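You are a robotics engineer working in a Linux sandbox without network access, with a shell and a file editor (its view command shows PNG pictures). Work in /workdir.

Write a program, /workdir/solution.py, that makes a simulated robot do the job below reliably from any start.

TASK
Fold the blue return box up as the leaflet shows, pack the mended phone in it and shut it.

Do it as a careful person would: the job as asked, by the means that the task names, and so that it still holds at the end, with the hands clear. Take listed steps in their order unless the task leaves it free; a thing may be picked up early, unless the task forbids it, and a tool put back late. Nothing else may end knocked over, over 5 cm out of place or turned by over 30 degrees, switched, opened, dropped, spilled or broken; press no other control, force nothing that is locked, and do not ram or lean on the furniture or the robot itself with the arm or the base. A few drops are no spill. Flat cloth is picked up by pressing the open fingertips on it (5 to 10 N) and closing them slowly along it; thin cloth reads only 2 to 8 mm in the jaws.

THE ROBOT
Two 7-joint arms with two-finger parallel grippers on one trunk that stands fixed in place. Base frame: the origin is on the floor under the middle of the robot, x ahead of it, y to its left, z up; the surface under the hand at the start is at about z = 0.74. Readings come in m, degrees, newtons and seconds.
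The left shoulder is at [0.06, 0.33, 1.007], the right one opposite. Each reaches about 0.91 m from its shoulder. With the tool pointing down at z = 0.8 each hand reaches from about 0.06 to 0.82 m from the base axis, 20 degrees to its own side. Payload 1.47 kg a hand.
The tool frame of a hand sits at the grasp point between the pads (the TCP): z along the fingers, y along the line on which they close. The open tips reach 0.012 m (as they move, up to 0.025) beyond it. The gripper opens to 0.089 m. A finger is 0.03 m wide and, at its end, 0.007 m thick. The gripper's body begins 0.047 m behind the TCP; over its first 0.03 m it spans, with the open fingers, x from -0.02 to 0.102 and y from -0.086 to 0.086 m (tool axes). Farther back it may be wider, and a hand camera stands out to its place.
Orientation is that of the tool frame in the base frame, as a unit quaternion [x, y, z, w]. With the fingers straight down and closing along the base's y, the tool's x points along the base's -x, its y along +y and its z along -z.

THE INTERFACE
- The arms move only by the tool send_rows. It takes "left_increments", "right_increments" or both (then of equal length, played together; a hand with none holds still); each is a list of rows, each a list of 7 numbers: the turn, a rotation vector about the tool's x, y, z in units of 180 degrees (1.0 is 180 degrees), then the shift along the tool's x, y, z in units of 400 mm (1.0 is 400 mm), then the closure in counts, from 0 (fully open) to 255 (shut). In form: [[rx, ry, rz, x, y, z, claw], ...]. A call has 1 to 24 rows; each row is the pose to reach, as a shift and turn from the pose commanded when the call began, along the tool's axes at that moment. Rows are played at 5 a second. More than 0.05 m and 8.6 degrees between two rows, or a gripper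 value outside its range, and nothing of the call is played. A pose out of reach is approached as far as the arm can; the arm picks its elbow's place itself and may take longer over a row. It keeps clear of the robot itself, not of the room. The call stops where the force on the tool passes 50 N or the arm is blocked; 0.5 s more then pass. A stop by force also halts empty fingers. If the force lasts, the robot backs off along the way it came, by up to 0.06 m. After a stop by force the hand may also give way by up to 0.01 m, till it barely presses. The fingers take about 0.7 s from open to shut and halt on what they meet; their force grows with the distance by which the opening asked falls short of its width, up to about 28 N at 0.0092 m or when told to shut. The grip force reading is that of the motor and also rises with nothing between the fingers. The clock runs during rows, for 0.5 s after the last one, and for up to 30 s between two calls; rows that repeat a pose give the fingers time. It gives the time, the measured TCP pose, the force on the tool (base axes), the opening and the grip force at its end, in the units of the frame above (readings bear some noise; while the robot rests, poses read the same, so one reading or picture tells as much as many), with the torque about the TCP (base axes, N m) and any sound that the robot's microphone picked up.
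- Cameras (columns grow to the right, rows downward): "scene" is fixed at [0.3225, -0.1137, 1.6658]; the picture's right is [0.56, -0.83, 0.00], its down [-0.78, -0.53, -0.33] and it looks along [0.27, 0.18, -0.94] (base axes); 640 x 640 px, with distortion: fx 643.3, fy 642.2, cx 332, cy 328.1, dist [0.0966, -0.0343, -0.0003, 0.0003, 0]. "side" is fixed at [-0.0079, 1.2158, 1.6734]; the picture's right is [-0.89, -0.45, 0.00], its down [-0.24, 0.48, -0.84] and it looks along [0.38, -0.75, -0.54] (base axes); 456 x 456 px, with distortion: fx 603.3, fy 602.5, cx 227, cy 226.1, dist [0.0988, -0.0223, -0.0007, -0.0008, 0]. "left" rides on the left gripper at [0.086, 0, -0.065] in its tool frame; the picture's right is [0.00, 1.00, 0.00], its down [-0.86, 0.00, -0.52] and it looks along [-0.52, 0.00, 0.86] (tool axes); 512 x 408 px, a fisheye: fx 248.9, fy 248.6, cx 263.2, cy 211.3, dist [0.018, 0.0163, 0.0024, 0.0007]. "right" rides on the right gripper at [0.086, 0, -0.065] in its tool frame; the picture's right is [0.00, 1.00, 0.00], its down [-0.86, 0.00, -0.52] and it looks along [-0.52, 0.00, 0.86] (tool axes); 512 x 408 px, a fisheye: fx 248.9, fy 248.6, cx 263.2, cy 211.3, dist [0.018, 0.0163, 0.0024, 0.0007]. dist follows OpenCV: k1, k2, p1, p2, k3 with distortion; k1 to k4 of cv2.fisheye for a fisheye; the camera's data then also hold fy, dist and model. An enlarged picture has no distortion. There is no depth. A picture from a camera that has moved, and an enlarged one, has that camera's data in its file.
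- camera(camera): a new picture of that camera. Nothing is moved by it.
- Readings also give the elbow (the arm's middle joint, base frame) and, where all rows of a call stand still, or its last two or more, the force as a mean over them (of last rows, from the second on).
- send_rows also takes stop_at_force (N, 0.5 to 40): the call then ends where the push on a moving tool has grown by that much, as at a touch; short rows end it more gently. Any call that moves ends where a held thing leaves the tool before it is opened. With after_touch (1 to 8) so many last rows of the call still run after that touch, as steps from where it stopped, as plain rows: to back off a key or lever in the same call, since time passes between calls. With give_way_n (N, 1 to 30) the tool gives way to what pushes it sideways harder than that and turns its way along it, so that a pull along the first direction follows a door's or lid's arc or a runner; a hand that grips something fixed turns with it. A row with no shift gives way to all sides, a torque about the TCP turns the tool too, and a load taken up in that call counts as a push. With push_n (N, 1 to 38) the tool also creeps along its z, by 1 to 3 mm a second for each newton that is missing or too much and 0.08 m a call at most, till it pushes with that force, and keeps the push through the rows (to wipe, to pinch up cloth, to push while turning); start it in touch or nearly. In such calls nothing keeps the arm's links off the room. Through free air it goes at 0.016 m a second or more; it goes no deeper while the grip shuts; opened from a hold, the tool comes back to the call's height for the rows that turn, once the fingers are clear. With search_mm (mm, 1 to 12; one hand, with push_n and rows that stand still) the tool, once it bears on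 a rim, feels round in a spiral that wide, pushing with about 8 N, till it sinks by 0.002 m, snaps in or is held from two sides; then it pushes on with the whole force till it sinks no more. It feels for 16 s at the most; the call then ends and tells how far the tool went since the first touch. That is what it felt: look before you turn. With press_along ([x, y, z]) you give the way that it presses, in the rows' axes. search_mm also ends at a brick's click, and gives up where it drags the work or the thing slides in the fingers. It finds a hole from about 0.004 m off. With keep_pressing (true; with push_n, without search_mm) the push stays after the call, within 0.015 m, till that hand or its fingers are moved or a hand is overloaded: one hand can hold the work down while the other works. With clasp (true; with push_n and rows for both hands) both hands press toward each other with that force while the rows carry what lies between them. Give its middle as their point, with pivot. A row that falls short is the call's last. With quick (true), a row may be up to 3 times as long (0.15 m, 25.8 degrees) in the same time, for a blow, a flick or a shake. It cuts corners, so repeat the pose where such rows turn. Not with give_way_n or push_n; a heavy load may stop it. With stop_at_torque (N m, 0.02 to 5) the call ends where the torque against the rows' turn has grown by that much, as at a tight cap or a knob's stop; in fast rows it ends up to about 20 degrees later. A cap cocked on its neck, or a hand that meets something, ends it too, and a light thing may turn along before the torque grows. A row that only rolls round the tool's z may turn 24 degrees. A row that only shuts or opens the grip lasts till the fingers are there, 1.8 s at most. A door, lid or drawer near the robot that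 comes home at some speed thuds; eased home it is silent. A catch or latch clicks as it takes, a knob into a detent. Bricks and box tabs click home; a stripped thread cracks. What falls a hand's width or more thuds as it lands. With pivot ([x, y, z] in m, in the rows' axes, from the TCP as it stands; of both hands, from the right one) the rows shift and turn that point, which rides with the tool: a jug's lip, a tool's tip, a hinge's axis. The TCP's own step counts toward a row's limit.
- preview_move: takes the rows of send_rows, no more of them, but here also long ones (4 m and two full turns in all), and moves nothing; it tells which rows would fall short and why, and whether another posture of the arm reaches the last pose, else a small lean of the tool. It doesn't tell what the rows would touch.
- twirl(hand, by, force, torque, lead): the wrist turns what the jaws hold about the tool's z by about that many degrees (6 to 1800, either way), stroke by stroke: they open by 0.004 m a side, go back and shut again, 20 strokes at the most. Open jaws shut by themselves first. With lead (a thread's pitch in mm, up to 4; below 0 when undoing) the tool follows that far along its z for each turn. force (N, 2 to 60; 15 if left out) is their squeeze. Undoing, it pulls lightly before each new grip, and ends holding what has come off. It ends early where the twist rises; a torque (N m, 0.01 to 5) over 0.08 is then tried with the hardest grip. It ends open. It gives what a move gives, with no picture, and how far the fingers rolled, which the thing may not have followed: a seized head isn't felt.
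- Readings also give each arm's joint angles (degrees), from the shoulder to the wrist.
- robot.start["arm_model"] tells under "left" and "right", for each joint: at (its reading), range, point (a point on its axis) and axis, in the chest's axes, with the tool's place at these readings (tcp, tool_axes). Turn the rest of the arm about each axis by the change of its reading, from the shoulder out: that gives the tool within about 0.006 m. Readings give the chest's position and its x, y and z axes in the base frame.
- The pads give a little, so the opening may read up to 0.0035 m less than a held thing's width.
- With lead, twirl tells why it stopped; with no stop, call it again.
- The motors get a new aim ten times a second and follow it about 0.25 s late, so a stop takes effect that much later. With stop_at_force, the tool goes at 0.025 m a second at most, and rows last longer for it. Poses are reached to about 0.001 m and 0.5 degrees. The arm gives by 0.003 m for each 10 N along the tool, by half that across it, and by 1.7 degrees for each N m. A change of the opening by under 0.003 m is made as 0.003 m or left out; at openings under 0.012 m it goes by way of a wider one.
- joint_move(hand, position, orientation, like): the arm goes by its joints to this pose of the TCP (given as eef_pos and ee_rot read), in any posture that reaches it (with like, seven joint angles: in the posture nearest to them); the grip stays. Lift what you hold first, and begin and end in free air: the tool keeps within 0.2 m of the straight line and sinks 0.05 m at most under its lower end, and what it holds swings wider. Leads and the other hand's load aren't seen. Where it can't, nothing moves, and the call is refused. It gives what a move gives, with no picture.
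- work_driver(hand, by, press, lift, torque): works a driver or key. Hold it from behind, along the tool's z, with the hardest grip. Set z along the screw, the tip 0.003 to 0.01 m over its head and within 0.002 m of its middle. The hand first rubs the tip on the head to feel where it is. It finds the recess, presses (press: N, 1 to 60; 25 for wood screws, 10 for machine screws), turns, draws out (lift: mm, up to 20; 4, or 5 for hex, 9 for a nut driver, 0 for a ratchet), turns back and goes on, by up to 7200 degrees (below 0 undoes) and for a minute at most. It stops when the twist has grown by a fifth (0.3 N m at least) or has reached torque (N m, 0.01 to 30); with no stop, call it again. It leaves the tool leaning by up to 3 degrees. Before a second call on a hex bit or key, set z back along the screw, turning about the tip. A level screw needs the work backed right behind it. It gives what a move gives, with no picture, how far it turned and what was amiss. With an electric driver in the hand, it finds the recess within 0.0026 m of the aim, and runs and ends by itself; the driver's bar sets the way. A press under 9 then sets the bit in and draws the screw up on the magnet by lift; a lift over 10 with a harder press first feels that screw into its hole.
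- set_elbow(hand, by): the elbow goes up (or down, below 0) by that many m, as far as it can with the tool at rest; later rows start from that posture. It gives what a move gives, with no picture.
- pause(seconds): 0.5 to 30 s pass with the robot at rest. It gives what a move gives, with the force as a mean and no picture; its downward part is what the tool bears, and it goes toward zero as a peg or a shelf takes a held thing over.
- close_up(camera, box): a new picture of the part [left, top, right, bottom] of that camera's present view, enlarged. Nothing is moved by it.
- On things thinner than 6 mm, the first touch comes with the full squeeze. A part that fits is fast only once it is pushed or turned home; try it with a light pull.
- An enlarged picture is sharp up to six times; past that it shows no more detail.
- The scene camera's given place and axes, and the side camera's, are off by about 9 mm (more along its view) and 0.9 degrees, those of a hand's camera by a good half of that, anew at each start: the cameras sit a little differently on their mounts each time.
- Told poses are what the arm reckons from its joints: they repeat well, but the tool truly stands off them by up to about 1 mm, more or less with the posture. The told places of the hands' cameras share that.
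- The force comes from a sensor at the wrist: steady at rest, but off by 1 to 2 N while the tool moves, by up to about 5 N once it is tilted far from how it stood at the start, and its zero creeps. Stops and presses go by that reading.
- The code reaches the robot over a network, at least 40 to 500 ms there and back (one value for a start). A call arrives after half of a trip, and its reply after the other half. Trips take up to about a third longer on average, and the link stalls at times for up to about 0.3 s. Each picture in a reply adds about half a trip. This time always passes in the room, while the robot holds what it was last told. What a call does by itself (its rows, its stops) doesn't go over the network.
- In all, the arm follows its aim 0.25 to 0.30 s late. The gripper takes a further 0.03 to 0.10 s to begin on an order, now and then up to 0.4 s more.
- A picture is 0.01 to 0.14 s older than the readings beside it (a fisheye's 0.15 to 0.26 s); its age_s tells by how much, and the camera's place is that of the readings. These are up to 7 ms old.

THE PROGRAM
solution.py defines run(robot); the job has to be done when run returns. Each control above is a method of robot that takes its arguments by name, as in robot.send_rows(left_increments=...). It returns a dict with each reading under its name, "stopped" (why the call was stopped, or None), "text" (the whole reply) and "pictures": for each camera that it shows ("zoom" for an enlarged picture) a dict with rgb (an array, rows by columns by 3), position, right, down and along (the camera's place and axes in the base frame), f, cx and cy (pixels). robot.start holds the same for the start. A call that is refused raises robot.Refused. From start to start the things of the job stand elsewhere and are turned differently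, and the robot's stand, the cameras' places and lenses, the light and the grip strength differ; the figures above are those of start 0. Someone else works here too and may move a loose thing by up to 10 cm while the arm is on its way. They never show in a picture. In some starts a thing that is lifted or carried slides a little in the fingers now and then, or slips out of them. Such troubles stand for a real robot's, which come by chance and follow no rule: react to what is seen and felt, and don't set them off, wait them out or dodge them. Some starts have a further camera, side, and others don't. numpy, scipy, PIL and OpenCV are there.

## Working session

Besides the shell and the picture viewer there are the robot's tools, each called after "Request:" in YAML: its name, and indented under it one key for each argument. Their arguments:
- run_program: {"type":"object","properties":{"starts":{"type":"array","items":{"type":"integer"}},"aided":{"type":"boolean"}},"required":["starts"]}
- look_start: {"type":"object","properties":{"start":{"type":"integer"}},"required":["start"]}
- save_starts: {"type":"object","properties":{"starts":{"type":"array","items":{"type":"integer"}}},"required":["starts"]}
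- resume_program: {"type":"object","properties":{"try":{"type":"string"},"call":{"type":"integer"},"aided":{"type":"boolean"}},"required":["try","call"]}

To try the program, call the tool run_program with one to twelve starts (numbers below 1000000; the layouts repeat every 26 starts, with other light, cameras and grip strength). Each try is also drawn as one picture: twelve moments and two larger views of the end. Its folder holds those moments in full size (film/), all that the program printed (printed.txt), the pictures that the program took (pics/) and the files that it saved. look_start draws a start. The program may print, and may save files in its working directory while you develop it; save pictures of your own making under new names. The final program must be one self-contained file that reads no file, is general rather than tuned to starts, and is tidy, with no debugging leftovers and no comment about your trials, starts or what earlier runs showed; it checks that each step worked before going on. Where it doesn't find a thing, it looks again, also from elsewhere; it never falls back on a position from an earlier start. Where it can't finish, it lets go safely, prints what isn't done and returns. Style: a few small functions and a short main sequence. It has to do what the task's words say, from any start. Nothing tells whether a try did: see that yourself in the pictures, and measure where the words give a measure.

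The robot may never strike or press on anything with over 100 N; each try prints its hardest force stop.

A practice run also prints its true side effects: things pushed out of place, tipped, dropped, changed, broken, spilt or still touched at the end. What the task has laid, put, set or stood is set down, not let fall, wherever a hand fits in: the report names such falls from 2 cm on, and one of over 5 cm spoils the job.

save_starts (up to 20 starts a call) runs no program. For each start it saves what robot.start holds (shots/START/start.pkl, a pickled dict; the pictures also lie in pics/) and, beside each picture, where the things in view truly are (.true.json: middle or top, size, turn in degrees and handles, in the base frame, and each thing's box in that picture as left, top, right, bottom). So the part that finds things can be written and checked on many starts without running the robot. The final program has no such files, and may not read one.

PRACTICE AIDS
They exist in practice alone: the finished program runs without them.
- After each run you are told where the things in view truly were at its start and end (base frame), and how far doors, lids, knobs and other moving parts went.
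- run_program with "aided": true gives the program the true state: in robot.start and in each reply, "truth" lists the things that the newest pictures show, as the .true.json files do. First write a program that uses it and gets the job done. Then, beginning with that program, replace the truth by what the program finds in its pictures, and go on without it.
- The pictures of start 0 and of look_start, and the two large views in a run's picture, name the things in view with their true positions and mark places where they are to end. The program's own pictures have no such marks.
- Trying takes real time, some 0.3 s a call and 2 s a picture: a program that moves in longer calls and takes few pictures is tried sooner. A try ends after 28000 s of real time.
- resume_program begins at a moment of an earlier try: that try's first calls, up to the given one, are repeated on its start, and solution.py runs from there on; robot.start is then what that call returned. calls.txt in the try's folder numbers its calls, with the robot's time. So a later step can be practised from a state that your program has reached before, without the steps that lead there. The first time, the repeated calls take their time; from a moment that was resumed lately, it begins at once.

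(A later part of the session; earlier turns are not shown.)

```bash
cd /workdir; ls; ls src dev; wc -l src/*.py; cat mk.sh; cat dev/x3.py; cat dev/x1.py
```

```text
__pycache__
dev
mk.sh
pics
runs
shots
solution.py
src
src_v1
start0
dev:
all0.png
all1.png
all2.png
cam.py
d1.py
d2.py
e1.py
e2.py
e3.py
e4.py
e5.py
e6.py
film.py
geo.py
h1.py
ik.py
ik2.py
ik3.py
l1.py
l2.py
l3.py
lib.py
mock.py
mont.py
o1.py
ortho.png
p1.py
room.py
sum.sh
v.png
w1.py
w2.py
w3.py
w4.py
w5.py
w6.py
w7.py
w8.py
wall.py
x1.py
x2.py
x3.py

src:
a_rig.py
c_place.py
d_fold.py
e_sides.py
f_pack.py
z_dev.py
  205 src/a_rig.py
   96 src/c_place.py
  143 src/d_fold.py
  107 src/e_sides.py
  118 src/f_pack.py
   99 src/z_dev.py
  768 total
#!/bin/sh
cd /workdir; cat src/[a-y]_*.py src/z_dev.py "$@" > solution.py; python3 -m py_compile solution.py
def run(robot):
    global K
    rig = Rig(robot); eyes = TrueEyes(rig)
    hand = min(SIDE, key=lambda h: rig.width(h)); rig.aim[OTHER[hand]] = (*rig.pose(OTHER[hand]), 0); K = 'low lwt liw lfe' if hand == 'right' else 'row rwt riw rfe'
    b = eyes.box(); lane = Lane(Box(b.centre[0], b.centre[1] + ERR * SIDE[hand], b.yaw), hand, -12); log(rig, 'rest', lane, K)
    roll_wall(rig, lane)
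    if rig.clicks < 2: press_top(rig, lane)
    log(rig, 'end', lane, K)
ERR = 1.5
def run(robot):
    staged(robot, shots=0, noise=1)
```

```bash
cd /workdir; cat src/a_rig.py src/c_place.py
```

```text
import re

import cv2
import numpy as np
from scipy.spatial.transform import Rotation

TABLE = 740.0                      # all lengths are in mm, all angles in degrees
UP = np.array([0.0, 0.0, 1.0])
SIDE = {'left': 1, 'right': -1}
OTHER = {'left': 'right', 'right': 'left'}
WIDE = 88.8


class Trouble(Exception):
    """A step did not work and cannot be made good."""


def sin(a):
    return np.sin(np.radians(a))


def cos(a):
    return np.cos(np.radians(a))


def wrap(a, period=360):
    return (a + period / 2) % period - period / 2


def turn(axis, angle):
    return Rotation.from_rotvec(np.asarray(axis, float) * np.radians(angle)).as_matrix()


def pointing_down(heading):
    """Tool axes with the fingers down and the hand camera toward this heading."""
    return turn(UP, heading) @ np.diag([1.0, -1.0, -1.0])


def reach(width):
    """How far the fingertips stand beyond the TCP at this opening."""
    return np.interp(width, [0, 10, 20, 40, 60, 75, WIDE], [24.6, 25.1, 25.2, 24.1, 20.9, 16.8, 12.1])


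def tips_at(point, axes, width):
    """The pose (TCP, axes, opening) with the middle of the fingertips at this point."""
    return np.asarray(point, float) - axes[:, 2] * reach(width), axes, width


class Rig:
    """The two arms, driven by absolute poses."""

    def __init__(self, robot):
        self.robot, self.aim, self.clicks = robot, {}, 0
        self.note(robot.start)
        for hand in SIDE:
            self.aim[hand] = (*self.pose(hand), self.width(hand) * (self.width(hand) > 2))

    def note(self, reply):
        self.read = reply
        self.clicks += str(reply.get('heard')).count('click')
        return reply

    def pose(self, hand):
        return 1000 * np.array(self.read[hand + '_eef_pos']), Rotation.from_quat(self.read[hand + '_ee_rot']).as_matrix()

    def width(self, hand):
        return 1000 * self.read[hand + '_gripper_width']

    def force(self, hand):
        return np.array(self.read[hand + '_ft_force'])

    def tips(self, hand):
        point, axes = self.pose(hand)
        return point + axes[:, 2] * reach(self.width(hand))

    def settle(self, hand):
        self.aim[hand] = (*self.pose(hand), self.aim[hand][2])

    def steps(self, hand, way, step, swing, gape):
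        out, (p0, r0, w0) = [], self.aim[hand]
        for p, r, w in way:
            spin = Rotation.from_matrix(r0.T @ r).as_rotvec()
            n = int(max(np.linalg.norm(p - p0) / step, np.degrees(np.linalg.norm(spin)) / swing, abs(w - w0) / gape)) + 1
            out += [(p0 + (p - p0) * k, r0 @ Rotation.from_rotvec(spin * k).as_matrix(), w0 + (w - w0) * k)
                    for k in np.arange(1, n + 1) / n]
            p0, r0, w0 = p, r, w
        return out

    def rows(self, hand, poses):
        p0, r0, _ = self.aim[hand]
        return [[*(Rotation.from_matrix(r0.T @ r).as_rotvec() / np.pi).tolist(), *(r0.T @ (p - p0) / 400).tolist(),
                 float(np.clip(255 * (1 - w / WIDE), 0, 255))] for p, r, w in poses]

    def move(self, ways, step=35, swing=8, gape=25, along=-UP, laden=False, **options):
        """Run each hand through its poses; gives the reason if the move was stopped.

        Card that snaps away from the pads is reported as lost; that stops only a laden move."""
        while True:
            runs = {hand: self.steps(hand, way, step, swing, gape) for hand, way in ways.items()}
            count = done = min(max(map(len, runs.values())), 24)
            part = {hand: (run + run[-1:] * count)[:count] for hand, run in runs.items()}
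            if 'push_n' in options:
                options['press_along'] = (self.aim[next(iter(ways))][1].T @ along).tolist()
            stop = self.note(self.robot.send_rows(**{h + '_increments': self.rows(h, p) for h, p in part.items()}, **options))['stopped']
            for hand in part:
                self.aim[hand] = part[hand][-1]
            if stop and 'left the tool' in stop and not laden:
                done, stop = int(re.search(r'row (\d+)', stop).group(1)), None
            if self.read['stopped'] or 'push_n' in options:
                for hand in part:
                    self.aim[hand] = (*self.pose(hand), part[hand][done - 1][2])
            if stop or not self.read['stopped'] and all(len(run) <= done for run in runs.values()):
                return stop
            ways = {hand: run[done:] or run[-1:] for hand, run in runs.items()}

    def go(self, hand, *way, **options):
        return self.move({hand: way}, **options)

    def shifted(self, hand, by, width=None):
        point, axes, opening = self.aim[hand]
        return point + by, axes, opening if width is None else width

    def rest(self, hand):
        """Stand still in free air for a steady reading."""
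        self.go(hand, *[self.aim[hand]] * 2)
        self.settle(hand)

    def rise(self, hands, by):
        """Lift the hands off whatever they press on."""
        ways = {hand: [self.shifted(hand, UP * by)] for hand in hands}
        for _ in range(2):
            self.move(ways, step=20)
            for hand in hands:
                self.settle(hand)

    def heading(self, hand):
        """Where the hand camera points, counted along the wrist's free range."""
        axes = self.aim[hand][1]
        upright = Rotation.align_vectors([-UP], [axes[:, 2]])[0].apply(axes[:, 0])
        middle = -20 * SIDE[hand]
        return middle + wrap(np.degrees(np.arctan2(upright[1], upright[0])) - middle)

    def swing(self, hand, point, heading, width):
        """Poses that take the fingertips to a point while the wrist turns to a heading."""
        start, begin = self.aim[hand][0], self.heading(hand)
        goal = tips_at(point, pointing_down(heading), width)[0]
        n = int(abs(heading - begin) / 45) + 1
        return [(start + (goal - start) * k, pointing_down(begin + (heading - begin) * k), width)
                for k in np.arange(1, n + 1) / n]


class Box:
    """The box's frame: the middle of its floor on the table, x along its length, y toward the lid."""

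    def __init__(self, x, y, yaw):
        self.centre, self.yaw, self.axes = np.array([x, y, TABLE]), yaw, turn(UP, yaw)

    def at(self, points):
        return self.centre + np.asarray(points, float) @ self.axes.T

    def local(self, points):
        return (np.asarray(points, float) - self.centre) @ self.axes


class Lane:
    """One hand's view of a box that lies about square to the robot.

    s runs from the box's middle out to the hand's own side, v away from the robot and z up."""

    def __init__(self, box, hand, v=0):
        self.box, self.hand, self.v = box, hand, v
        self.skew = wrap(box.yaw, 90)
        self.ahead = turn(UP, self.skew)[:, 0]
        self.out = SIDE[hand] * turn(UP, self.skew)[:, 1]

    def pose(self, s, z, lean=0, width=0, pad=0, v=None, pitch=0):
        """Fingertips at (s, z), the tool leaning outward; pad +1 or -1 puts the outer or inner pad there."""
        axes = turn(np.cross(UP, self.ahead), pitch) @ turn(np.cross(UP, self.out), lean) @ pointing_down(self.skew)
        across = -axes[:, 1] * SIDE[self.hand]
        point = self.box.centre + self.out * s + self.ahead * (self.v if v is None else v) + UP * z
        return tips_at(point - across * pad * width / 2, axes, width)

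    def crosswise(self, s, z, lean, width, v):
        """Like pose, with the jaws closing along v and the hand camera inward."""
        axes = turn(np.cross(UP, self.out), lean) @ pointing_down(self.skew - 90 * SIDE[self.hand])
        return tips_at(self.box.centre + self.out * s + self.ahead * v + UP * z, axes, width)

    def tilted(self, pose, angle, about=(-56.4, 49.8)):
        """A pose swung toward the robot about a hinge that runs along s through (v, z)."""
        hinge, axes = self.box.centre + self.ahead * about[0] + UP * about[1], turn(np.cross(self.ahead, UP), angle)
        return hinge + axes @ (pose[0] - hinge), axes @ pose[1], pose[2]

    def where(self, rig, pad=0):
        """(s, z) of the fingertips as measured."""
        point = rig.tips(self.hand) - rig.pose(self.hand)[1][:, 1] * SIDE[self.hand] * pad * rig.width(self.hand) / 2
        return (point - self.box.centre) @ self.out, point[2] - TABLE


def park(rig, hand):
    """Bring a hand to its own side, high up; the right elbow goes inward, away from the room's wall."""
    point, axes, _ = tips_at([450, 230 * SIDE[hand], TABLE + 230], pointing_down(0), 0)
    like = {'left': [-30, -14, 14, 127, 4, 67, -18], 'right': [-45, -24, 52, 126, 20, 70, -3]}[hand]
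    rig.note(rig.robot.joint_move(hand=hand, position=(point / 1000).tolist(), like=like,
                                  orientation=Rotation.from_matrix(axes).as_quat().tolist()))
    rig.settle(hand)
HALF_OUTLINE = [(0, -93.5), (8, -96.5), (11, -104.5), (96.5, -104.5), (122, -100), (149, -87), (149, -56), (201.5, -51.5),
                (201.5, 51.5), (149, 56), (149, 87), (122, 100), (96.5, 104.7), (88, 105), (99, 112), (110, 123), (128, 156),
                (128, 197), (88, 211), (83.5, 214.3), (83.5, 240), (80, 250), (71, 257.5), (61, 260)]
OUTLINE = np.array(HALF_OUTLINE + [(-x, y) for x, y in HALF_OUTLINE[:0:-1]], np.float32)
MIDDLE = np.array([0.0, 45.0, 0.0])


def stroke(rig, box, by, shift):
    """Press two fingertips on the flat blank and turn and slide it about its middle."""
    middle, arms = box.at(MIDDLE), {}
    for hand in SIDE:
        outward = SIDE[hand] * turn(UP, -by / 2)[:, 1]
        radius = next(r for r in range(125, 0, -5)
                      if cv2.pointPolygonTest(OUTLINE, box.local(middle + r * outward)[:2].tolist(), True) > 24)
        arms[hand] = radius * outward

    def pose(hand, k, z):
        return tips_at(middle + k * shift + turn(UP, k * by) @ arms[hand] + UP * z, pointing_down((k - 0.5) * by), 0)

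    rig.move({hand: [pose(hand, 0, 45), pose(hand, 0, 10)] for hand in SIDE})
    rig.move({hand: [pose(hand, 0, -1)] * 3 for hand in SIDE}, step=4)
    log(rig, f'stroke {by:.0f} {shift} F={rig.force("left")[2]:.1f} {rig.force("right")[2]:.1f}', None, 'x')
    rig.move({hand: [pose(hand, k, -1) for k in (*np.linspace(0, 1, 9)[1:], 1)] for hand in SIDE}, step=15)
    rig.rise(SIDE, 45)


def square_up(rig, eyes, depth):
    """Bring the flat blank in front of the robot with its lid to the left."""
    spot = np.array([depth, 50, TABLE])
    for _ in range(14):
        box = eyes.box()
        by, shift = wrap(-box.yaw), spot - box.at(MIDDLE)
        if abs(by) < 5 and np.linalg.norm(shift) < 18:
            return
        if np.linalg.norm(shift) > 45:
            by = 0
        stroke(rig, box, np.clip(1.25 * by, -60, 60), 1.15 * shift)
    raise Trouble('the blank could not be slid into place')


def phone_pose(point, heading, z, width):
    """Fingertips at this height across the phone; far out the tool leans so that the arm reaches."""
    away = (point - [60, -330, 0]) * [1, 1, 0]
    distance = np.linalg.norm(away)
    lean = turn(np.cross(away / distance, UP), np.clip((distance - 680) / 4.5, 0, 20))
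    return tips_at([point[0], point[1], TABLE + z], lean @ pointing_down(heading), max(width, 50))[:2] + (width,)


def take_phone(rig, eyes):
    """Grip the phone across its middle and lift it just off the table."""
    seen = eyes.phone()
    for _ in range(6):
        point, heading = seen[0], 10 + wrap(seen[1] - 10, 180)
        rig.go('right', *rig.swing('right', rig.tips('right') * [1, 1, 0] + UP * max(rig.tips('right')[2], TABLE + 110), rig.heading('right'), 84))
        rig.go('right', phone_pose(point, heading, 110, 84), phone_pose(point, heading, 45, 84))
        seen = eyes.phone()
        if np.linalg.norm(seen[0] - point) > 10 or abs(wrap(seen[1] - heading, 180)) > 10:
            continue
        point, heading = seen[0], heading + wrap(seen[1] - heading, 180)
        rig.go('right', phone_pose(point, heading, 26, 84))
        if not rig.go('right', phone_pose(point, heading, 5, 84), stop_at_force=5):
            rig.go('right', phone_pose(point, heading, 5, 56), *[phone_pose(point, heading, 5, 30)] * 2, gape=10)
            rig.go('right', phone_pose(point, heading, 17, 30), step=8, laden=True)
            log(rig, f'phone {rig.width("right"):.1f}', Lane(Box(*point[:2], 0), 'right'), 'x')
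            if 44 < rig.width('right') < 54:
                return
        rig.go('right', rig.shifted('right', 0, 84))
        rig.rise(['right'], 90)
        seen = eyes.phone()
    raise Trouble('the phone could not be picked up')


def set_phone(rig, way, floor):
    """Carry the phone through these (point, heading, height) and set it down; tells whether it stayed in the fingers."""
    point, heading, _ = way[-1]
    lost = rig.go('right', *[phone_pose(*stop, 30) for stop in way], phone_pose(point, heading, floor + 17, 30), step=25, laden=True)
    if lost or rig.width('right') < 44:
        rig.go('right', rig.shifted('right', 0, 62))
        rig.rise(['right'], 60)
        return False
    rig.go('right', phone_pose(point, heading, floor + 2, 30), stop_at_force=2.5)
    log(rig, 'set down', Lane(Box(*point[:2], 0), 'right'), 'x')
    rig.go('right', rig.shifted('right', 0, 62), gape=10)
    rig.rise(['right'], 80)
    return True


def clear_phone(rig, eyes, depth):
    """Lay the phone to the right of the room that the blank needs."""
    for _ in range(4):
        point, heading = eyes.phone()
        if point[1] + 59 * abs(sin(heading)) + 25 * abs(cos(heading)) < -240:
            return
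        take_phone(rig, eyes)
        set_phone(rig, [(np.array([depth + 20, -295, TABLE]), 0, 17)], 0)
    raise Trouble('the phone could not be moved out of the way')
```

```bash
cd /workdir; cat src/d_fold.py src/e_sides.py
```

```text
def hold(rig, lane, s, force=16, lean=30, v=None, above=9):
    """Keep the card pressed on the table with shut fingertips."""
    hand = lane.hand
    rig.go(hand, lane.pose(s, 75, lean, v=v), lane.pose(s, above, lean, v=v))
    toward = np.array([60, 330 * SIDE[hand], 0]) - rig.tips(hand) * [1, 1, 0]
    if above > 9:
        rig.go(hand, *[rig.aim[hand]] * 8, push_n=force / 2)
    rig.go(hand, *[rig.aim[hand]] * 9, push_n=force, keep_pressing=True, along=0.4 * toward / np.linalg.norm(toward) - UP)
    log(rig, 'hold', lane, K)


def raise_edge(rig, lane, edge, force, path):
    """Catch a flat panel's edge with one finger pad and swing it up, so that it stays a little raised.

    The path gives how far inward and upward the pad goes, and the tool's lean."""
    hand = lane.hand

    def pad(s, z, lean=6):
        return lane.pose(s, z, lean, 45, 1)

    rig.go(hand, pad(edge + 8, 60), pad(edge + 8, 7), step=25)
    rig.rest(hand)
    zero, z = rig.force(hand), -1
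    for _ in range(6):
        rig.go(hand, *[pad(edge + 8, z)] * 3, step=4)
        excess = (rig.force(hand) - zero)[2] - 3
        log(rig, f'table {z:.1f}', lane, K, 1)
        if abs(excess) < 1.5:
            break
        z += excess / 2
    s = edge - force / 2
    for _ in range(6):
        rig.go(hand, *[pad(s, z)] * 3, step=3)
        felt = rig.force(hand) - zero
        missing = force + 0.3 * felt[2] - felt @ lane.out
        log(rig, f'edge {s:.1f}', lane, K, 1)
        if missing < 1:
            break
        s -= min(missing * 0.7, 3.5)
    z = lane.where(rig, 1)[1]
    rig.go(hand, *[pad(s - inward, z + up, lean) for inward, up, lean in path], step=7)
    log(rig, 'lifted', lane, K, 1)
    s, z = lane.where(rig, 1)
    rig.go(hand, pad(s + 20, z + 12, 30), lane.pose(edge + 25, max(z + 12, 50), 35), step=15)


def slip_under(rig, lane, edge, depth=8, lean=35):
    """Put the shut fingertips under a raised edge."""
    rig.go(lane.hand, lane.pose(edge + 25, 55, lean), lane.pose(edge + 20, 18, lean), step=20)
    rig.settle(lane.hand)
    rig.go(lane.hand, lane.pose(edge + 18, 6, lean), step=10)
    log(rig, 'rest', lane, K)
    rig.go(lane.hand, lane.pose(edge - depth, 6, lean), step=8)


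def behind(lane, hinge, radius, angle, lean=35, base=1.5):
    """The pose in which the shut fingertips bear on the outside of a panel that stands at this angle."""
    return lane.pose(hinge + radius * cos(angle) + 1.5 * sin(angle) + 6.5 * cos(lean),
                     base + radius * sin(angle) - 1.5 * cos(angle) - 6.5 * sin(lean), lean)


def crease(rig, lane, begin, angle, lean, radius):
    """Push a long wall over to this angle, let the fold set, and back away."""
    hand, goal = lane.hand, behind(lane, 56.4, radius, angle, lean)
    stop = rig.go(hand, *[behind(lane, 56.4, radius, a, lean) for a in np.linspace(begin, angle, 20)], goal, step=10)
    for _ in range(4):
        log(rig, 'over', lane, K); log(rig, '  holder', Lane(lane.box, OTHER[hand]), 'x')
        lag = goal[0] - rig.pose(hand)[0]
        if stop or np.linalg.norm(lag) < 1.2:
            break
        stop = rig.go(hand, *[rig.shifted(hand, lag)] * 2, step=4)
    if not stop:
        rig.note(rig.robot.pause(seconds=12))
    log(rig, 'held', lane, K)
    rig.go(hand, *[behind(lane, 56.4, radius, a, lean) for a in (125, 105, 90)], lane.pose(112, 35, lean), step=12)
    rig.go(hand, lane.pose(230, 45, lean) if hand == 'left' else lane.pose(130, 60, lean), step=25)
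    rig.rise([OTHER[hand]], 85)
    log(rig, 'off', lane, K)


def set_wall(rig, eyes, hand, wall, grip, push, enough):
    """Overbend a wall that the hand holds upright, again if need be, till it stands by itself."""
    angle, lean, radius = push
    lane = Lane(eyes.box(), hand, grip['v'])
    for _ in range(4):
        rig.go(hand, behind(lane, 56.4, radius, 85, lean), step=12)
        crease(rig, lane, 85, angle, lean, radius)
        lane = Lane(eyes.box(), hand, grip['v'])
        if lane.box.angles[wall] > enough:
            return
        hold(rig, Lane(lane.box, OTHER[hand]), above=25, **grip)
        rig.go(hand, lane.pose(112, 30, lean), behind(lane, 56.4, radius, 55, lean), step=20)
        lane = Lane(eyes.box(), hand, grip['v'])
    raise Trouble(f'the {wall} does not stay up')


def pinch_wall(rig, hand, box, grip, heading):
    """Take an upright wall from above at this point of the box."""
    rig.go(hand, *rig.swing(hand, box.at(grip) + 60 * UP, heading, 45))
    rig.go(hand, tips_at(box.at(grip), pointing_down(heading), 45), step=20)
    rig.go(hand, tips_at(box.at(grip), pointing_down(heading), 0), gape=12)
    log(rig, f'pinched {rig.width(hand):.1f}', None, K)


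def swivel(rig, hand, box, goal):
    """Slide and turn the box to the goal by the wall that the hand holds."""
    by, (point, axes, _) = wrap(goal.yaw - box.yaw), rig.aim[hand]
    rig.go(hand, *[(box.centre + k * (goal.centre - box.centre) + turn(UP, k * by) @ (point - box.centre), turn(UP, k * by) @ axes, 0)
                   for k in np.linspace(0, 1, 13)[1:]], step=25)
    log(rig, 'swivelled', None, K)


def let_go(rig, hand, by=75):
    rig.go(hand, rig.shifted(hand, 0, 35), gape=12)
    rig.go(hand, rig.shifted(hand, by * UP), step=25)


def raise_front(rig, eyes):
    park(rig, 'right')
    box, grip = eyes.box(), dict(s=-8, force=15, lean=35, v=-32)
    left, right = Lane(box, 'left', -32), Lane(box, 'right', -32)
    rig.go('right', *rig.swing('right', box.at((-32, -125, 80)), left.skew, 0))
    hold(rig, left, 82, 18, 15)
    raise_edge(rig, right, 104.5, 6, ((3, 28, 10), (10.5, 55, 15), (23, 80, 19), (35, 96, 23), (48, 110, 26)))
    slip_under(rig, right, 104.5, 10)
    rig.rise(['left'], 45)
    hold(rig, left, above=25, **grip)
    rig.go('right', *[behind(right, 56.4, 36, a) for a in (35, 50, 65, 80)], step=10)
    set_wall(rig, eyes, 'right', 'front wall', grip, (150, 35, 36), 84)


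def raise_back(rig, eyes):
    box, grip = eyes.box(), dict(s=16, force=13, lean=15, v=-15)
    left, right = Lane(box, 'left', -15), Lane(box, 'right', -15)
    rig.go('left', left.pose(120, 130, 30), left.pose(290, 120, 35))
    rig.go('right', right.pose(120, 100, 30), right.pose(15, 100, 15))
    hold(rig, right, above=25, **grip)
    left = Lane(eyes.box(), 'left', -15)
    slip_under(rig, left, 260, 14, 45)
    rig.go('left', *[behind(left, 56.4, np.interp(a, [60, 88], [186, 165]), a, 50) for a in (8, 15, 22, 30, 40, 50, 60, 70, 80, 88)], step=25)
    log(rig, 'lid up', left, K)
    set_wall(rig, eyes, 'left', 'back wall', grip, (138, 48, 49), 72)
    rig.go('left', left.pose(270, 120, 20), step=25)
def fold_ear(rig, lane, end):
    """Sweep an ear in well past square; end is +1 for the front wall's ear and -1 for the back wall's."""
    def pose(s, inward, z=17):
        return lane.pose(s, z, 50, v=end * (56.4 - inward))

    back = -66 if end > 0 else -48
    rig.go(lane.hand, pose(165, back, 65), pose(150, back, 25), pose(123, back), step=25)
    rig.go(lane.hand, *[pose(*p) for p in ((123, -5), (120, 10), (113, 25), (101, 36), (85, 38), (76, 37), (70, 36))], step=10)
    log(rig, 'ear', lane, K)
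    rig.note(rig.robot.pause(seconds=5))
    rig.go(lane.hand, pose(76, 37, 15), pose(85, 38, 13), pose(101, 36, 11), pose(113, 32, 10), pose(130, 30, 12), pose(160, 30, 65), step=12)
    log(rig, 'off', lane, K)


def roll_wall(rig, lane):
    """Stand the outer wall up, roll the inner wall over the ears and pinch it home.

    The inner fingertip first bears close to the fold, so that both of its creases bend."""
    hand = lane.hand

    def tip(*points):
        return [lane.pose(s, z, lean, width, -1) for s, z, lean, width in points]

    rig.go(hand, lane.pose(225, 100, 35), lane.pose(225, 30, 35), lane.pose(210, 18, 35), step=25)
    rig.go(hand, *tip((187, 9, 35, 0), (178, 22, 35, 0), (156, 39, 35, 0), (130, 55, 35, 0), (113, 61, 35, 0), (98, 62, 35, 0)), step=12)
    log(rig, 'rising', lane, K, -1)
    rig.go(hand, *[rig.aim[hand]] * 10, push_n=20, along=rig.aim[hand][1][:, 2], keep_pressing=True)
    log(rig, 'peak', lane, K, -1)
    s, z = lane.where(rig)
    rig.go(hand, *tip((s, z, 20, 0), *[(s - 2, z - 2, 5, 0)] * 5), swing=4, push_n=20, along=rig.aim[hand][1][:, 2])
    log(rig, 'corner', lane, K, -1)
    rig.go(hand, *tip((86, 49, 0, 0), (83, 49, -8, 8), (80, 50, -8, 32), (72, 47, 0, 37), (62, 42, 0, 42)), step=4, gape=5)
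    log(rig, 'astride', lane, K, -1)
    rig.go(hand, *tip((58, 33, 0, 45), (60, 22, 0, 43)), step=5)
    log(rig, 'half', lane, K, -1)
    rig.go(hand, *tip((65, 14, 0, 39), (69, 9, 0, 35)), step=5)
    log(rig, 'rolled', lane, K, -1)
    rig.go(hand, *tip((77, 8, 0, 28), (83, 8, 0, 21), (89, 10, 0, 12)), step=4, gape=4)
    log(rig, 'closing', lane, K)
    rig.go(hand, *[lane.pose(95, 11)] * 3, step=3)
    log(rig, 'closed', lane, K)
    rig.go(hand, lane.pose(95, 11, 0, 36), gape=6)
    rig.go(hand, lane.pose(95, 70, 0, 36), step=20)
    log(rig, 'free', lane, K)


def press_top(rig, lane):
    rig.go(lane.hand, lane.pose(91, 66), *[lane.pose(91, 42)] * 3, step=5)
    log(rig, 'pressed', lane, K)
    rig.go(lane.hand, lane.pose(95, 66))


def clamp_back(rig, lane):
    """Pinch the end of the back wall, which stands it upright, and press the box on the table."""
    hand = lane.hand
    rig.go(hand, *rig.swing(hand, lane.pose(200, 120, v=-58)[0], lane.skew - 90 * SIDE[hand], 50))
    rig.go(hand, lane.crosswise(170, 70, 58, 50, -58), lane.crosswise(82, 18, 58, 50, -58), step=20)
    log(rig, 'astride', lane, K)
    rig.go(hand, lane.crosswise(82, 18, 58, 0, -56.4), gape=8)
    rig.go(hand, *[lane.crosswise(82, 15, 58, 0, -56.4)] * 3, step=3)
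    log(rig, 'clamped', lane, K)


def unclamp(rig, lane):
    rig.go(lane.hand, lane.crosswise(82, 18, 58, 30, -56.4), gape=10)
    rig.go(lane.hand, lane.crosswise(170, 70, 58, 30, -56.4), lane.crosswise(200, 130, 0, 0, -40))


def fold_side(rig, eyes, hand):
    lane, clicks = Lane(eyes.box(), hand), rig.clicks
    rig.go(hand, *rig.swing(hand, lane.pose(190, 130)[0], lane.skew, 0))
    fold_ear(rig, lane, 1)
    fold_ear(rig, lane, -1)
    lane = Lane(eyes.box(), hand)
    raise_edge(rig, lane, 201.5, 5, ((2, 10, 9), (6.5, 20, 13), (14, 30, 22), (25, 40, 32), (37, 50, 35), (49, 60, 35), (62, 70, 32)))
    lane = Lane(eyes.box(), hand, -12)
    roll_wall(rig, lane)
    if rig.clicks < clicks + 2:
        press_top(rig, lane)
    if rig.clicks < clicks + 2:
        raise Trouble(f'the side wall on the {hand} did not click home')


def hold_side(rig, lane):
    """Pinch a finished side wall and press it on the table."""
    rig.go(lane.hand, *rig.swing(lane.hand, lane.pose(95, 60)[0] + 25 * UP, lane.skew, 36))
    rig.go(lane.hand, lane.pose(95, 24, 0, 36), step=20)
    rig.go(lane.hand, lane.pose(95, 24), *[lane.pose(95, 20)] * 3, gape=10)
    log(rig, 'holds', lane, K)


def turn_box(rig, eyes, depth):
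    box = eyes.box()
    pinch_wall(rig, 'right', box, (-60, -58, 18), box.yaw)
    swivel(rig, 'right', box, Box(depth, 65, 90))


def fold_sides(rig, eyes):
    left = Lane(eyes.box(), 'left')
    clamp_back(rig, left)
    let_go(rig, 'right', 110)
    park(rig, 'right')
    fold_side(rig, eyes, 'right')
    hold_side(rig, Lane(eyes.box(), 'right'))
    unclamp(rig, left)
    fold_side(rig, eyes, 'left')
    let_go(rig, 'right', 110)
```

```bash
cd /workdir; cat src/f_pack.py src/z_dev.py; cat dev/sum.sh; cat dev/mock.py
```

```text
def take_flap(rig, lane, tilt, height):
    """Pinch the leaning lid from above, this far up from its hinge."""
    def pose(s, d, width):
        return lane.tilted(lane.crosswise(s, 49.8 + d, 20, width, -56.4), tilt)

    rig.go(lane.hand, *rig.swing(lane.hand, lane.pose(110, 240, v=-110)[0], lane.skew - 90 * SIDE[lane.hand], 70))
    rig.go(lane.hand, pose(60, 185, 70), pose(35, height, 70), step=25)
    log(rig, 'astride', lane, K)
    rig.go(lane.hand, pose(35, height, 0), gape=10)
    log(rig, f'lid held {rig.width(lane.hand):.1f}', lane, K)
    return pose(35, height, 0)


def drop_flap(rig, hand):
    rig.go(hand, rig.shifted(hand, 0, 50), gape=10)
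    rig.go(hand, rig.shifted(hand, -75 * rig.aim[hand][1][:, 2]), step=25)


def fold_wing(rig, lane, tilt):
    def pose(s, inward, d=64):
        return lane.tilted(lane.pose(87 + s, 49.8 + d, 45, v=inward - 56.4), tilt)

    hand = lane.hand
    rig.go(hand, *rig.swing(hand, lane.pose(200, 190, v=-80)[0], lane.skew, 0))
    rig.go(hand, pose(75, -35, 80), pose(26, -32), step=25)
    path = ((26, -5), (24, 10), (17, 24), (6, 33), (-8, 35), (-18, 35), (-25, 34))
    rig.go(hand, *[pose(*p) for p in path], step=10)
    log(rig, 'wing', lane, K)
    rig.note(rig.robot.pause(seconds=10))
    rig.go(hand, *[pose(*p) for p in path[:2:-1]], pose(30, 33), pose(80, 33, 90), step=12)
    log(rig, 'off', lane, K)


def bend_flap(rig, lane, tilt):
    """Lay the lid back by its flap, which bends the flap forward."""
    held = lane.tilted(take_flap(rig, lane, tilt, 122), -tilt)

    def pose(lid, flap):
        return lane.tilted(lane.tilted(held, -flap, (-56.4, 159.4)), lid)

    for a, b in ((0, 0.3), (0.3, 0.6), (0.6, 1)):
        rig.go(lane.hand, *[pose(tilt + k * (68 - tilt), 105 * k) for k in np.linspace(a, b, 5)[1:]], step=12)
        log(rig, 'flap', lane, K); log(rig, '  holder', Lane(lane.box, OTHER[lane.hand]), 'x')
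    rig.note(rig.robot.pause(seconds=6))
    rig.go(lane.hand, pose(60, 88), pose(52, 72), pose(43, 55), step=12)
    drop_flap(rig, lane.hand)
    log(rig, 'flap free', lane, K)


def lift_lid(rig, box):
    """Bring the lid up past upright while the other hand pinches the front wall."""
    left, right = Lane(box, 'left'), Lane(box, 'right', -35)
    rig.move({'right': [right.pose(57, 100, 0, 40), right.pose(57, 20, 0, 40)],
              'left': [left.pose(220, 170, 45), left.pose(175, 95, 55)]}, step=25)
    rig.go('right', right.pose(56.4, 20, 0, 0), right.pose(56.4, 17, 0, 0), gape=10)
    log(rig, 'front pinched', right, K)
    for part in ((32, 40, 50, 60), (70, 80, 90), (100, 110, 118)):
        rig.go('left', *[behind(left, 60, 90, a, np.interp(a, [40, 90], [55, 40]), 49.6) for a in part], step=15)
        log(rig, 'lid', left, K)
    rig.note(rig.robot.pause(seconds=4))
    rig.go('left', behind(left, 60, 90, 90, 40, 49.6), left.pose(110, 120, 40), left.pose(90, 36, 40), step=20)
    rig.go('right', right.pose(56.4, 20, 0, 30))
    rig.go('right', right.pose(56.4, 75, 0, 30), right.pose(120, 200, 0, 50))
    log(rig, 'lid up', left, K)


def tuck_pose(lane, lid, flap, radius=27, width=36):
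    """The pose with the outer fingertip on the flap and the inner one on the lid, for these angles (the lid's over level)."""
    slope = lid - flap
    s = 109.6 * cos(lid) + radius * cos(slope) - 1.5 * sin(slope)
    z = 109.6 * sin(lid) + radius * sin(slope) + 1.5 * cos(slope)
    depth = 1.5 + s * sin(lid) - z * cos(lid)
    lean = max(np.degrees(np.arcsin(min(depth / width, 1))) - lid, 0) if lid < 60 else 0
    return lane.pose(s - 59, z + 49.8, lean, width, 1)
def tuck_flap(rig, box):
    """Lower the lid with its flap curled in behind the front wall, and press it shut."""
    left, right = Lane(box, 'left'), Lane(box, 'right', -35)
    rig.go('left', left.pose(63, 36, 40), step=10)
    rig.go('right', right.pose(20, 230, 0, 36), tuck_pose(right, 88, 30), step=25)
    for part in (((80, 55), (70, 75), (62, 88)), ((55, 98), (48, 106), (42, 112)), ((36, 116), (30, 118), (25, 118)), ((21, 116), (18, 112))):
        rig.go('right', *[tuck_pose(right, *angles) for angles in part], step=8)
        log(rig, f'tuck {part[-1]}', right, K, 1)
    s, z = right.where(rig, -1)
    rig.go('right', right.pose(s, z - 2, 0, 50, -1), gape=4, swing=5)
    rig.go('right', right.pose(s + 3, 68, 0, 50, -1), *[right.pose(s + 3, 46, 0, 50, -1)] * 3, step=4)
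    log(rig, 'press', right, K, -1)
    rig.note(rig.robot.pause(seconds=15))
    rig.go('right', right.pose(s + 3, 70, 0, 50, -1), step=5)
    rig.rise(['right'], 80)
    rig.go('left', left.pose(120, 60, 40), left.pose(170, 150, 0))
    log(rig, 'shut', right, K, -1)


def fold_lid_parts(rig, eyes):
    """Bend the lid's wings and its flap, and leave the lid leaning back."""
    for hand in SIDE:
        park(rig, 'right')
        box = eyes.box()
        take_flap(rig, Lane(box, OTHER[hand]), -box.angles['lid'], 100)
        fold_wing(rig, Lane(box, hand), -box.angles['lid'])
        drop_flap(rig, OTHER[hand])
    box = eyes.box()
    hold_side(rig, Lane(box, 'right', 25))
    bend_flap(rig, Lane(box, 'left'), -box.angles['lid'])
    rig.go('left', *rig.swing('left', Lane(box, 'left').pose(230, 200)[0], 0, 0))


def pack_phone(rig, eyes, depth):
    swivel(rig, 'right', eyes.box(), Box(depth, 0, 0))
    let_go(rig, 'right', 90)
    for _ in range(4):
        take_phone(rig, eyes)
        box = eyes.box()
        if set_phone(rig, [(box.at((0, -150, 0)), box.yaw, 17), (box.at((0, -125, 0)), box.yaw, 76), (box.at((0, 0, 0)), box.yaw, 76)], 3):
            return
    raise Trouble('the phone could not be put into the box')


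# ---- dev helpers
np.set_printoptions(suppress=True, precision=1, linewidth=160)
TRUTH = {}; K = 'x'
import builtins
_log = open('log.txt', 'w', buffering=1)
def print(*a, **k): builtins.print(*a, **k, file=_log)
show = builtins.print; _trace = open('trace.txt', 'w', buffering=1)
_note = Rig.note
def _noted(self, reply):
    for t in reply.get('truth', []) or []:
        TRUTH[t['name'].replace('blue return box ', '')] = t
    if reply.get('stopped') and 'as much as was asked' not in reply['stopped']:
        print('  STOP', reply['stopped'][:130 if 'left the tool' not in reply['stopped'] else 58], *([reply['left_ft_force'], reply['right_ft_force']] if 'limit' in reply['stopped'] else []))
    _trace.write(' '.join(f'{x:.0f}' for x in [reply['time'], *[v for h in SIDE for v in (*(1000 * np.array(reply[h + '_eef_pos'])), *(1000 * np.array(reply[h + '_elbow'])), *reply[h + '_joint angles'])]]) + '\n')
    if reply.get('heard'): print('  HEARD', repr(reply['heard']))
    return _note(self, reply)
Rig.note = _noted
def true_box():
    t = TRUTH['blue return box']; b = Box(t['centre'][0] * 1000, t['centre'][1] * 1000, t['yaw'])
    if t['tilt'] > 1 and 'back wall' in TRUTH:
        p = np.array(TRUTH['back wall']['pivot']) * 1000 - b.axes @ [0, 56.4, 0]; b = Box(p[0], p[1], t['yaw'])
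    return b
def angles(keys=None):
    A = {''.join(w[0] for w in k.split()): t['now'] for k, t in TRUTH.items() if isinstance(t, dict) and 'now' in t}
    return ' '.join(f'{k}={A[k]:.0f}' for k in (keys.split() if keys else sorted(A)) if k in A and abs(A[k]) > 2)
def log(rig, tag, lane=None, keys=None, pad=0):
    t = TRUTH.get('blue return box'); s = f"{rig.read['time']:.0f}s {tag}"
    if lane:
        f = rig.force(lane.hand); a, z = lane.where(rig, pad)
        s += f" s={a:.1f} z={z:.1f} w={rig.width(lane.hand):.0f} F=({f @ lane.out:.1f},{f @ lane.ahead:.1f},{f[2]:.1f})"
    if t: s += f" [{t['centre'][0] * 1000:.0f},{t['centre'][1] * 1000:.0f},{t['yaw']:.0f},t{t['tilt']}]"
    print(s, angles(keys))
def _project(pic, P):
    d = np.asarray(P, float) / 1000 - pic['position']; X, Y, Z = d @ pic['right'], d @ pic['down'], d @ pic['along']
    if pic.get('model') == 'fisheye':
        r = np.hypot(X, Y); s = np.arctan2(r, Z) / max(r, 1e-9)
    else: s = 1 / Z
    return pic['f'] * X * s + pic['cx'], pic['f'] * Y * s + pic['cy']
def snap(rig, cam, P, half=60):
    pic = rig.robot.camera(camera=cam)['pictures'][cam]; H, W = pic['rgb'].shape[:2]
    u, v = _project(pic, P); u = np.clip(u, half, W - half); v = np.clip(v, half, H - half)
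    rig.robot.close_up(camera=cam, box=[int(u - half), int(v - half), int(u + half), int(v + half)])

class TrueEyes:
    def __init__(self, rig, noise=0):
        self.rig = rig; self.rng = np.random.default_rng(int(abs(rig.pose('left')[0][0]) * 1000)); self.noise = noise
        self.bias = self.rng.normal(size=3) * noise * [1, 1, 0.3]
    shots = None
    def shoot(self, tag):
        if self.shots is None: return
        import pickle, inspect
        self.rig.note(self.rig.robot.pause(seconds=0.5)); pics = {}
        for cam in ('scene', 'left', 'right'):
            p = dict(self.rig.robot.camera(camera=cam)['pictures'][cam]); p['rgb'] = cv2.imencode('.png', p['rgb'])[1]; pics[cam] = p
        tag += ' ' + '<'.join(f.function for f in inspect.stack()[2:4])
        pickle.dump(dict(tag=tag, pics=pics, truth=dict(TRUTH), time=self.rig.read['time']), open(f'look{self.shots:03d}.pkl', 'wb')); self.shots += 1
    def box(self):
        self.shoot('box')
        b = true_box(); e = self.bias + self.rng.normal(size=3) * self.noise * [0.4, 0.4, 0.15]
        b = Box(b.centre[0] + e[0], b.centre[1] + e[1], b.yaw + e[2])
        b.angles = {k: t['now'] for k, t in TRUTH.items() if 'now' in t}
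        return b
    def phone(self):
        self.shoot('phone')
        t = TRUTH['mended phone']
        return np.array([*(1000 * np.array(t['centre'][:2])), TABLE]), t['yaw'] + 90


def dev_calib(rig, eyes):
    for h in SIDE: park(rig, h)
    middle = eyes.box().at(MIDDLE)
    for h in SIDE:
        for heading in (-80 * SIDE[h], 0, 80 * SIDE[h]):
            rig.go(h, *rig.swing(h, [min(middle[0], 560), middle[1] + 30 * SIDE[h], TABLE + 170], heading, 0))
            eyes.shoot('calib ' + h)
        park(rig, h)


def staged(robot, first=0, last=99, noise=0, aims=None, shots=None):
    global K
    rig = Rig(robot); eyes = TrueEyes(rig, noise)
    for h, w in (aims or {}).items(): rig.aim[h] = (*rig.pose(h), w)
    lay = eyes.box().at(MIDDLE)[0]
    near, far = (np.clip(500, lay - 83, lay - 53), np.clip(500, lay - 83, lay + 10)) if first < 2 else (lay, lay)
    eyes.shots = shots
    steps = [('x', lambda: dev_calib(rig, eyes)), ('x', lambda: clear_phone(rig, eyes, near)), ('x', lambda: square_up(rig, eyes, near)),
             ('fw lfe', lambda: raise_front(rig, eyes)), ('fw bw l', lambda: raise_back(rig, eyes)),
             ('fw bw', lambda: turn_box(rig, eyes, far)), ('fw bw lfe lbe low lwt liw rfe rbe row rwt riw', lambda: fold_sides(rig, eyes)),
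             ('l tf llw rlw', lambda: fold_lid_parts(rig, eyes)), ('l tf', lambda: pack_phone(rig, eyes, far)),
             ('l tf llw rlw', lambda: lift_lid(rig, eyes.box())), ('fw l tf llw rlw', lambda: tuck_flap(rig, eyes.box()))]
    for i, (K, step) in enumerate(steps):
        if first <= i <= last:
            try: step()
            except Trouble as e:
                print('TROUBLE', e); show('TROUBLE', i, e); break
            print(f'== {i} done {rig.read["time"]:.0f}s', angles(K))
    eyes.shoot('end'); log(rig, 'END')
#!/bin/sh
for d in /workdir/runs/$1*; do echo "-- ${d##*/} $(awk 'BEGIN{m=0}{if($1>10&&$19<m){m=$19;t=$1}}END{print "min elbow y",m,"at",t}' $d/trace.txt)"; grep "==\|TROUBLE\|STOP\|HEARD\|WARN" $d/log.txt | grep -v "left the tool" | sed 's/; the commanded.*one//; s/(the readings.*stop)//; s/ done//' | cut -c1-150 | tr '\n' ';' | tr -s ' '; echo; done
"""Kinematic stand-in for the robot: catches slips in the code and rows that are too long."""
import pickle, json, glob, os, sys, tempfile, runpy, numpy as np
from scipy.spatial.transform import Rotation
class Robot:
    class Refused(Exception): pass
    def __init__(self, n=9):
        self.start = pickle.load(open(f'/workdir/shots/{n}/start.pkl', 'rb')); T = {}
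        for f in glob.glob(f'/workdir/shots/{n}/pics/*.true.json'):
            d = json.load(open(f))
            for t in (d if isinstance(d, list) else d.get('things', d)): T[t['name']] = t
        self.start['truth'] = list(T.values()); self.s = dict(self.start); self.n = 0
    def reply(self, dt):
        self.s = dict(self.s, time=self.s['time'] + dt, stopped=None, pictures={}); self.n += 1; return self.s
    def send_rows(self, left_increments=None, right_increments=None, **o):
        self.s = dict(self.s)
        for h, rows in (('left', left_increments), ('right', right_increments)):
            if rows is None: continue
            assert 1 <= len(rows) <= 24; json.dumps(rows); json.dumps(o); a = np.array([[0] * 7] + rows, float)
            assert np.linalg.norm(np.diff(a[:, 3:6], axis=0), axis=1).max() * 400 <= 50
            r = Rotation.from_rotvec(a[:, :3] * np.pi); assert np.degrees((r[:-1].inv() * r[1:]).magnitude()).max() <= 8.6
            R = Rotation.from_quat(self.s[h + '_ee_rot'])
            self.s[h + '_eef_pos'] = (self.s[h + '_eef_pos'] + R.apply(a[-1, 3:6] * .4)).tolist(); self.s[h + '_ee_rot'] = (R * r[-1]).as_quat().tolist()
            w = .0888 * (1 - a[-1, 6] / 255); self.s[h + '_gripper_width'] = .05 if abs(w - .03) < 1e-4 else w; n = len(rows)
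        return self.reply(n / 5 + .5)
    def joint_move(self, hand, position, orientation, like=None):
        json.dumps([position, orientation, like]); self.s = dict(self.s, **{hand + '_eef_pos': position, hand + '_ee_rot': orientation}); return self.reply(3)
    def pause(self, seconds): return self.reply(seconds)
    def camera(self, camera): return dict(pictures={camera: self.start['pictures'][camera]}, stopped=None, text='')
if __name__ == '__main__':
    os.chdir(tempfile.mkdtemp()); r = Robot(); g = runpy.run_path('/workdir/solution.py'); g['run'](r); print('mock ok', r.n, 'calls', round(r.s['time']), 's')
```

```bash
cd /workdir; ./mk.sh dev/x3.py; python3 dev/mock.py; tail -12 solution.py
```

```text
mock ok 14 calls 31 s
                print('TROUBLE', e); show('TROUBLE', i, e); break
            print(f'== {i} done {rig.read["time"]:.0f}s', angles(K))
    eyes.shoot('end'); log(rig, 'END')
def run(robot):
    global K
    rig = Rig(robot); eyes = TrueEyes(rig)
    hand = min(SIDE, key=lambda h: rig.width(h)); rig.aim[OTHER[hand]] = (*rig.pose(OTHER[hand]), 0); K = 'low lwt liw lfe' if hand == 'right' else 'row rwt riw rfe'
    b = eyes.box(); lane = Lane(Box(b.centre[0], b.centre[1] + ERR * SIDE[hand], b.yaw), hand, -12); log(rig, 'rest', lane, K)
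    roll_wall(rig, lane)
    if rig.clicks < 2: press_top(rig, lane)
    log(rig, 'end', lane, K)
ERR = 1.5
```

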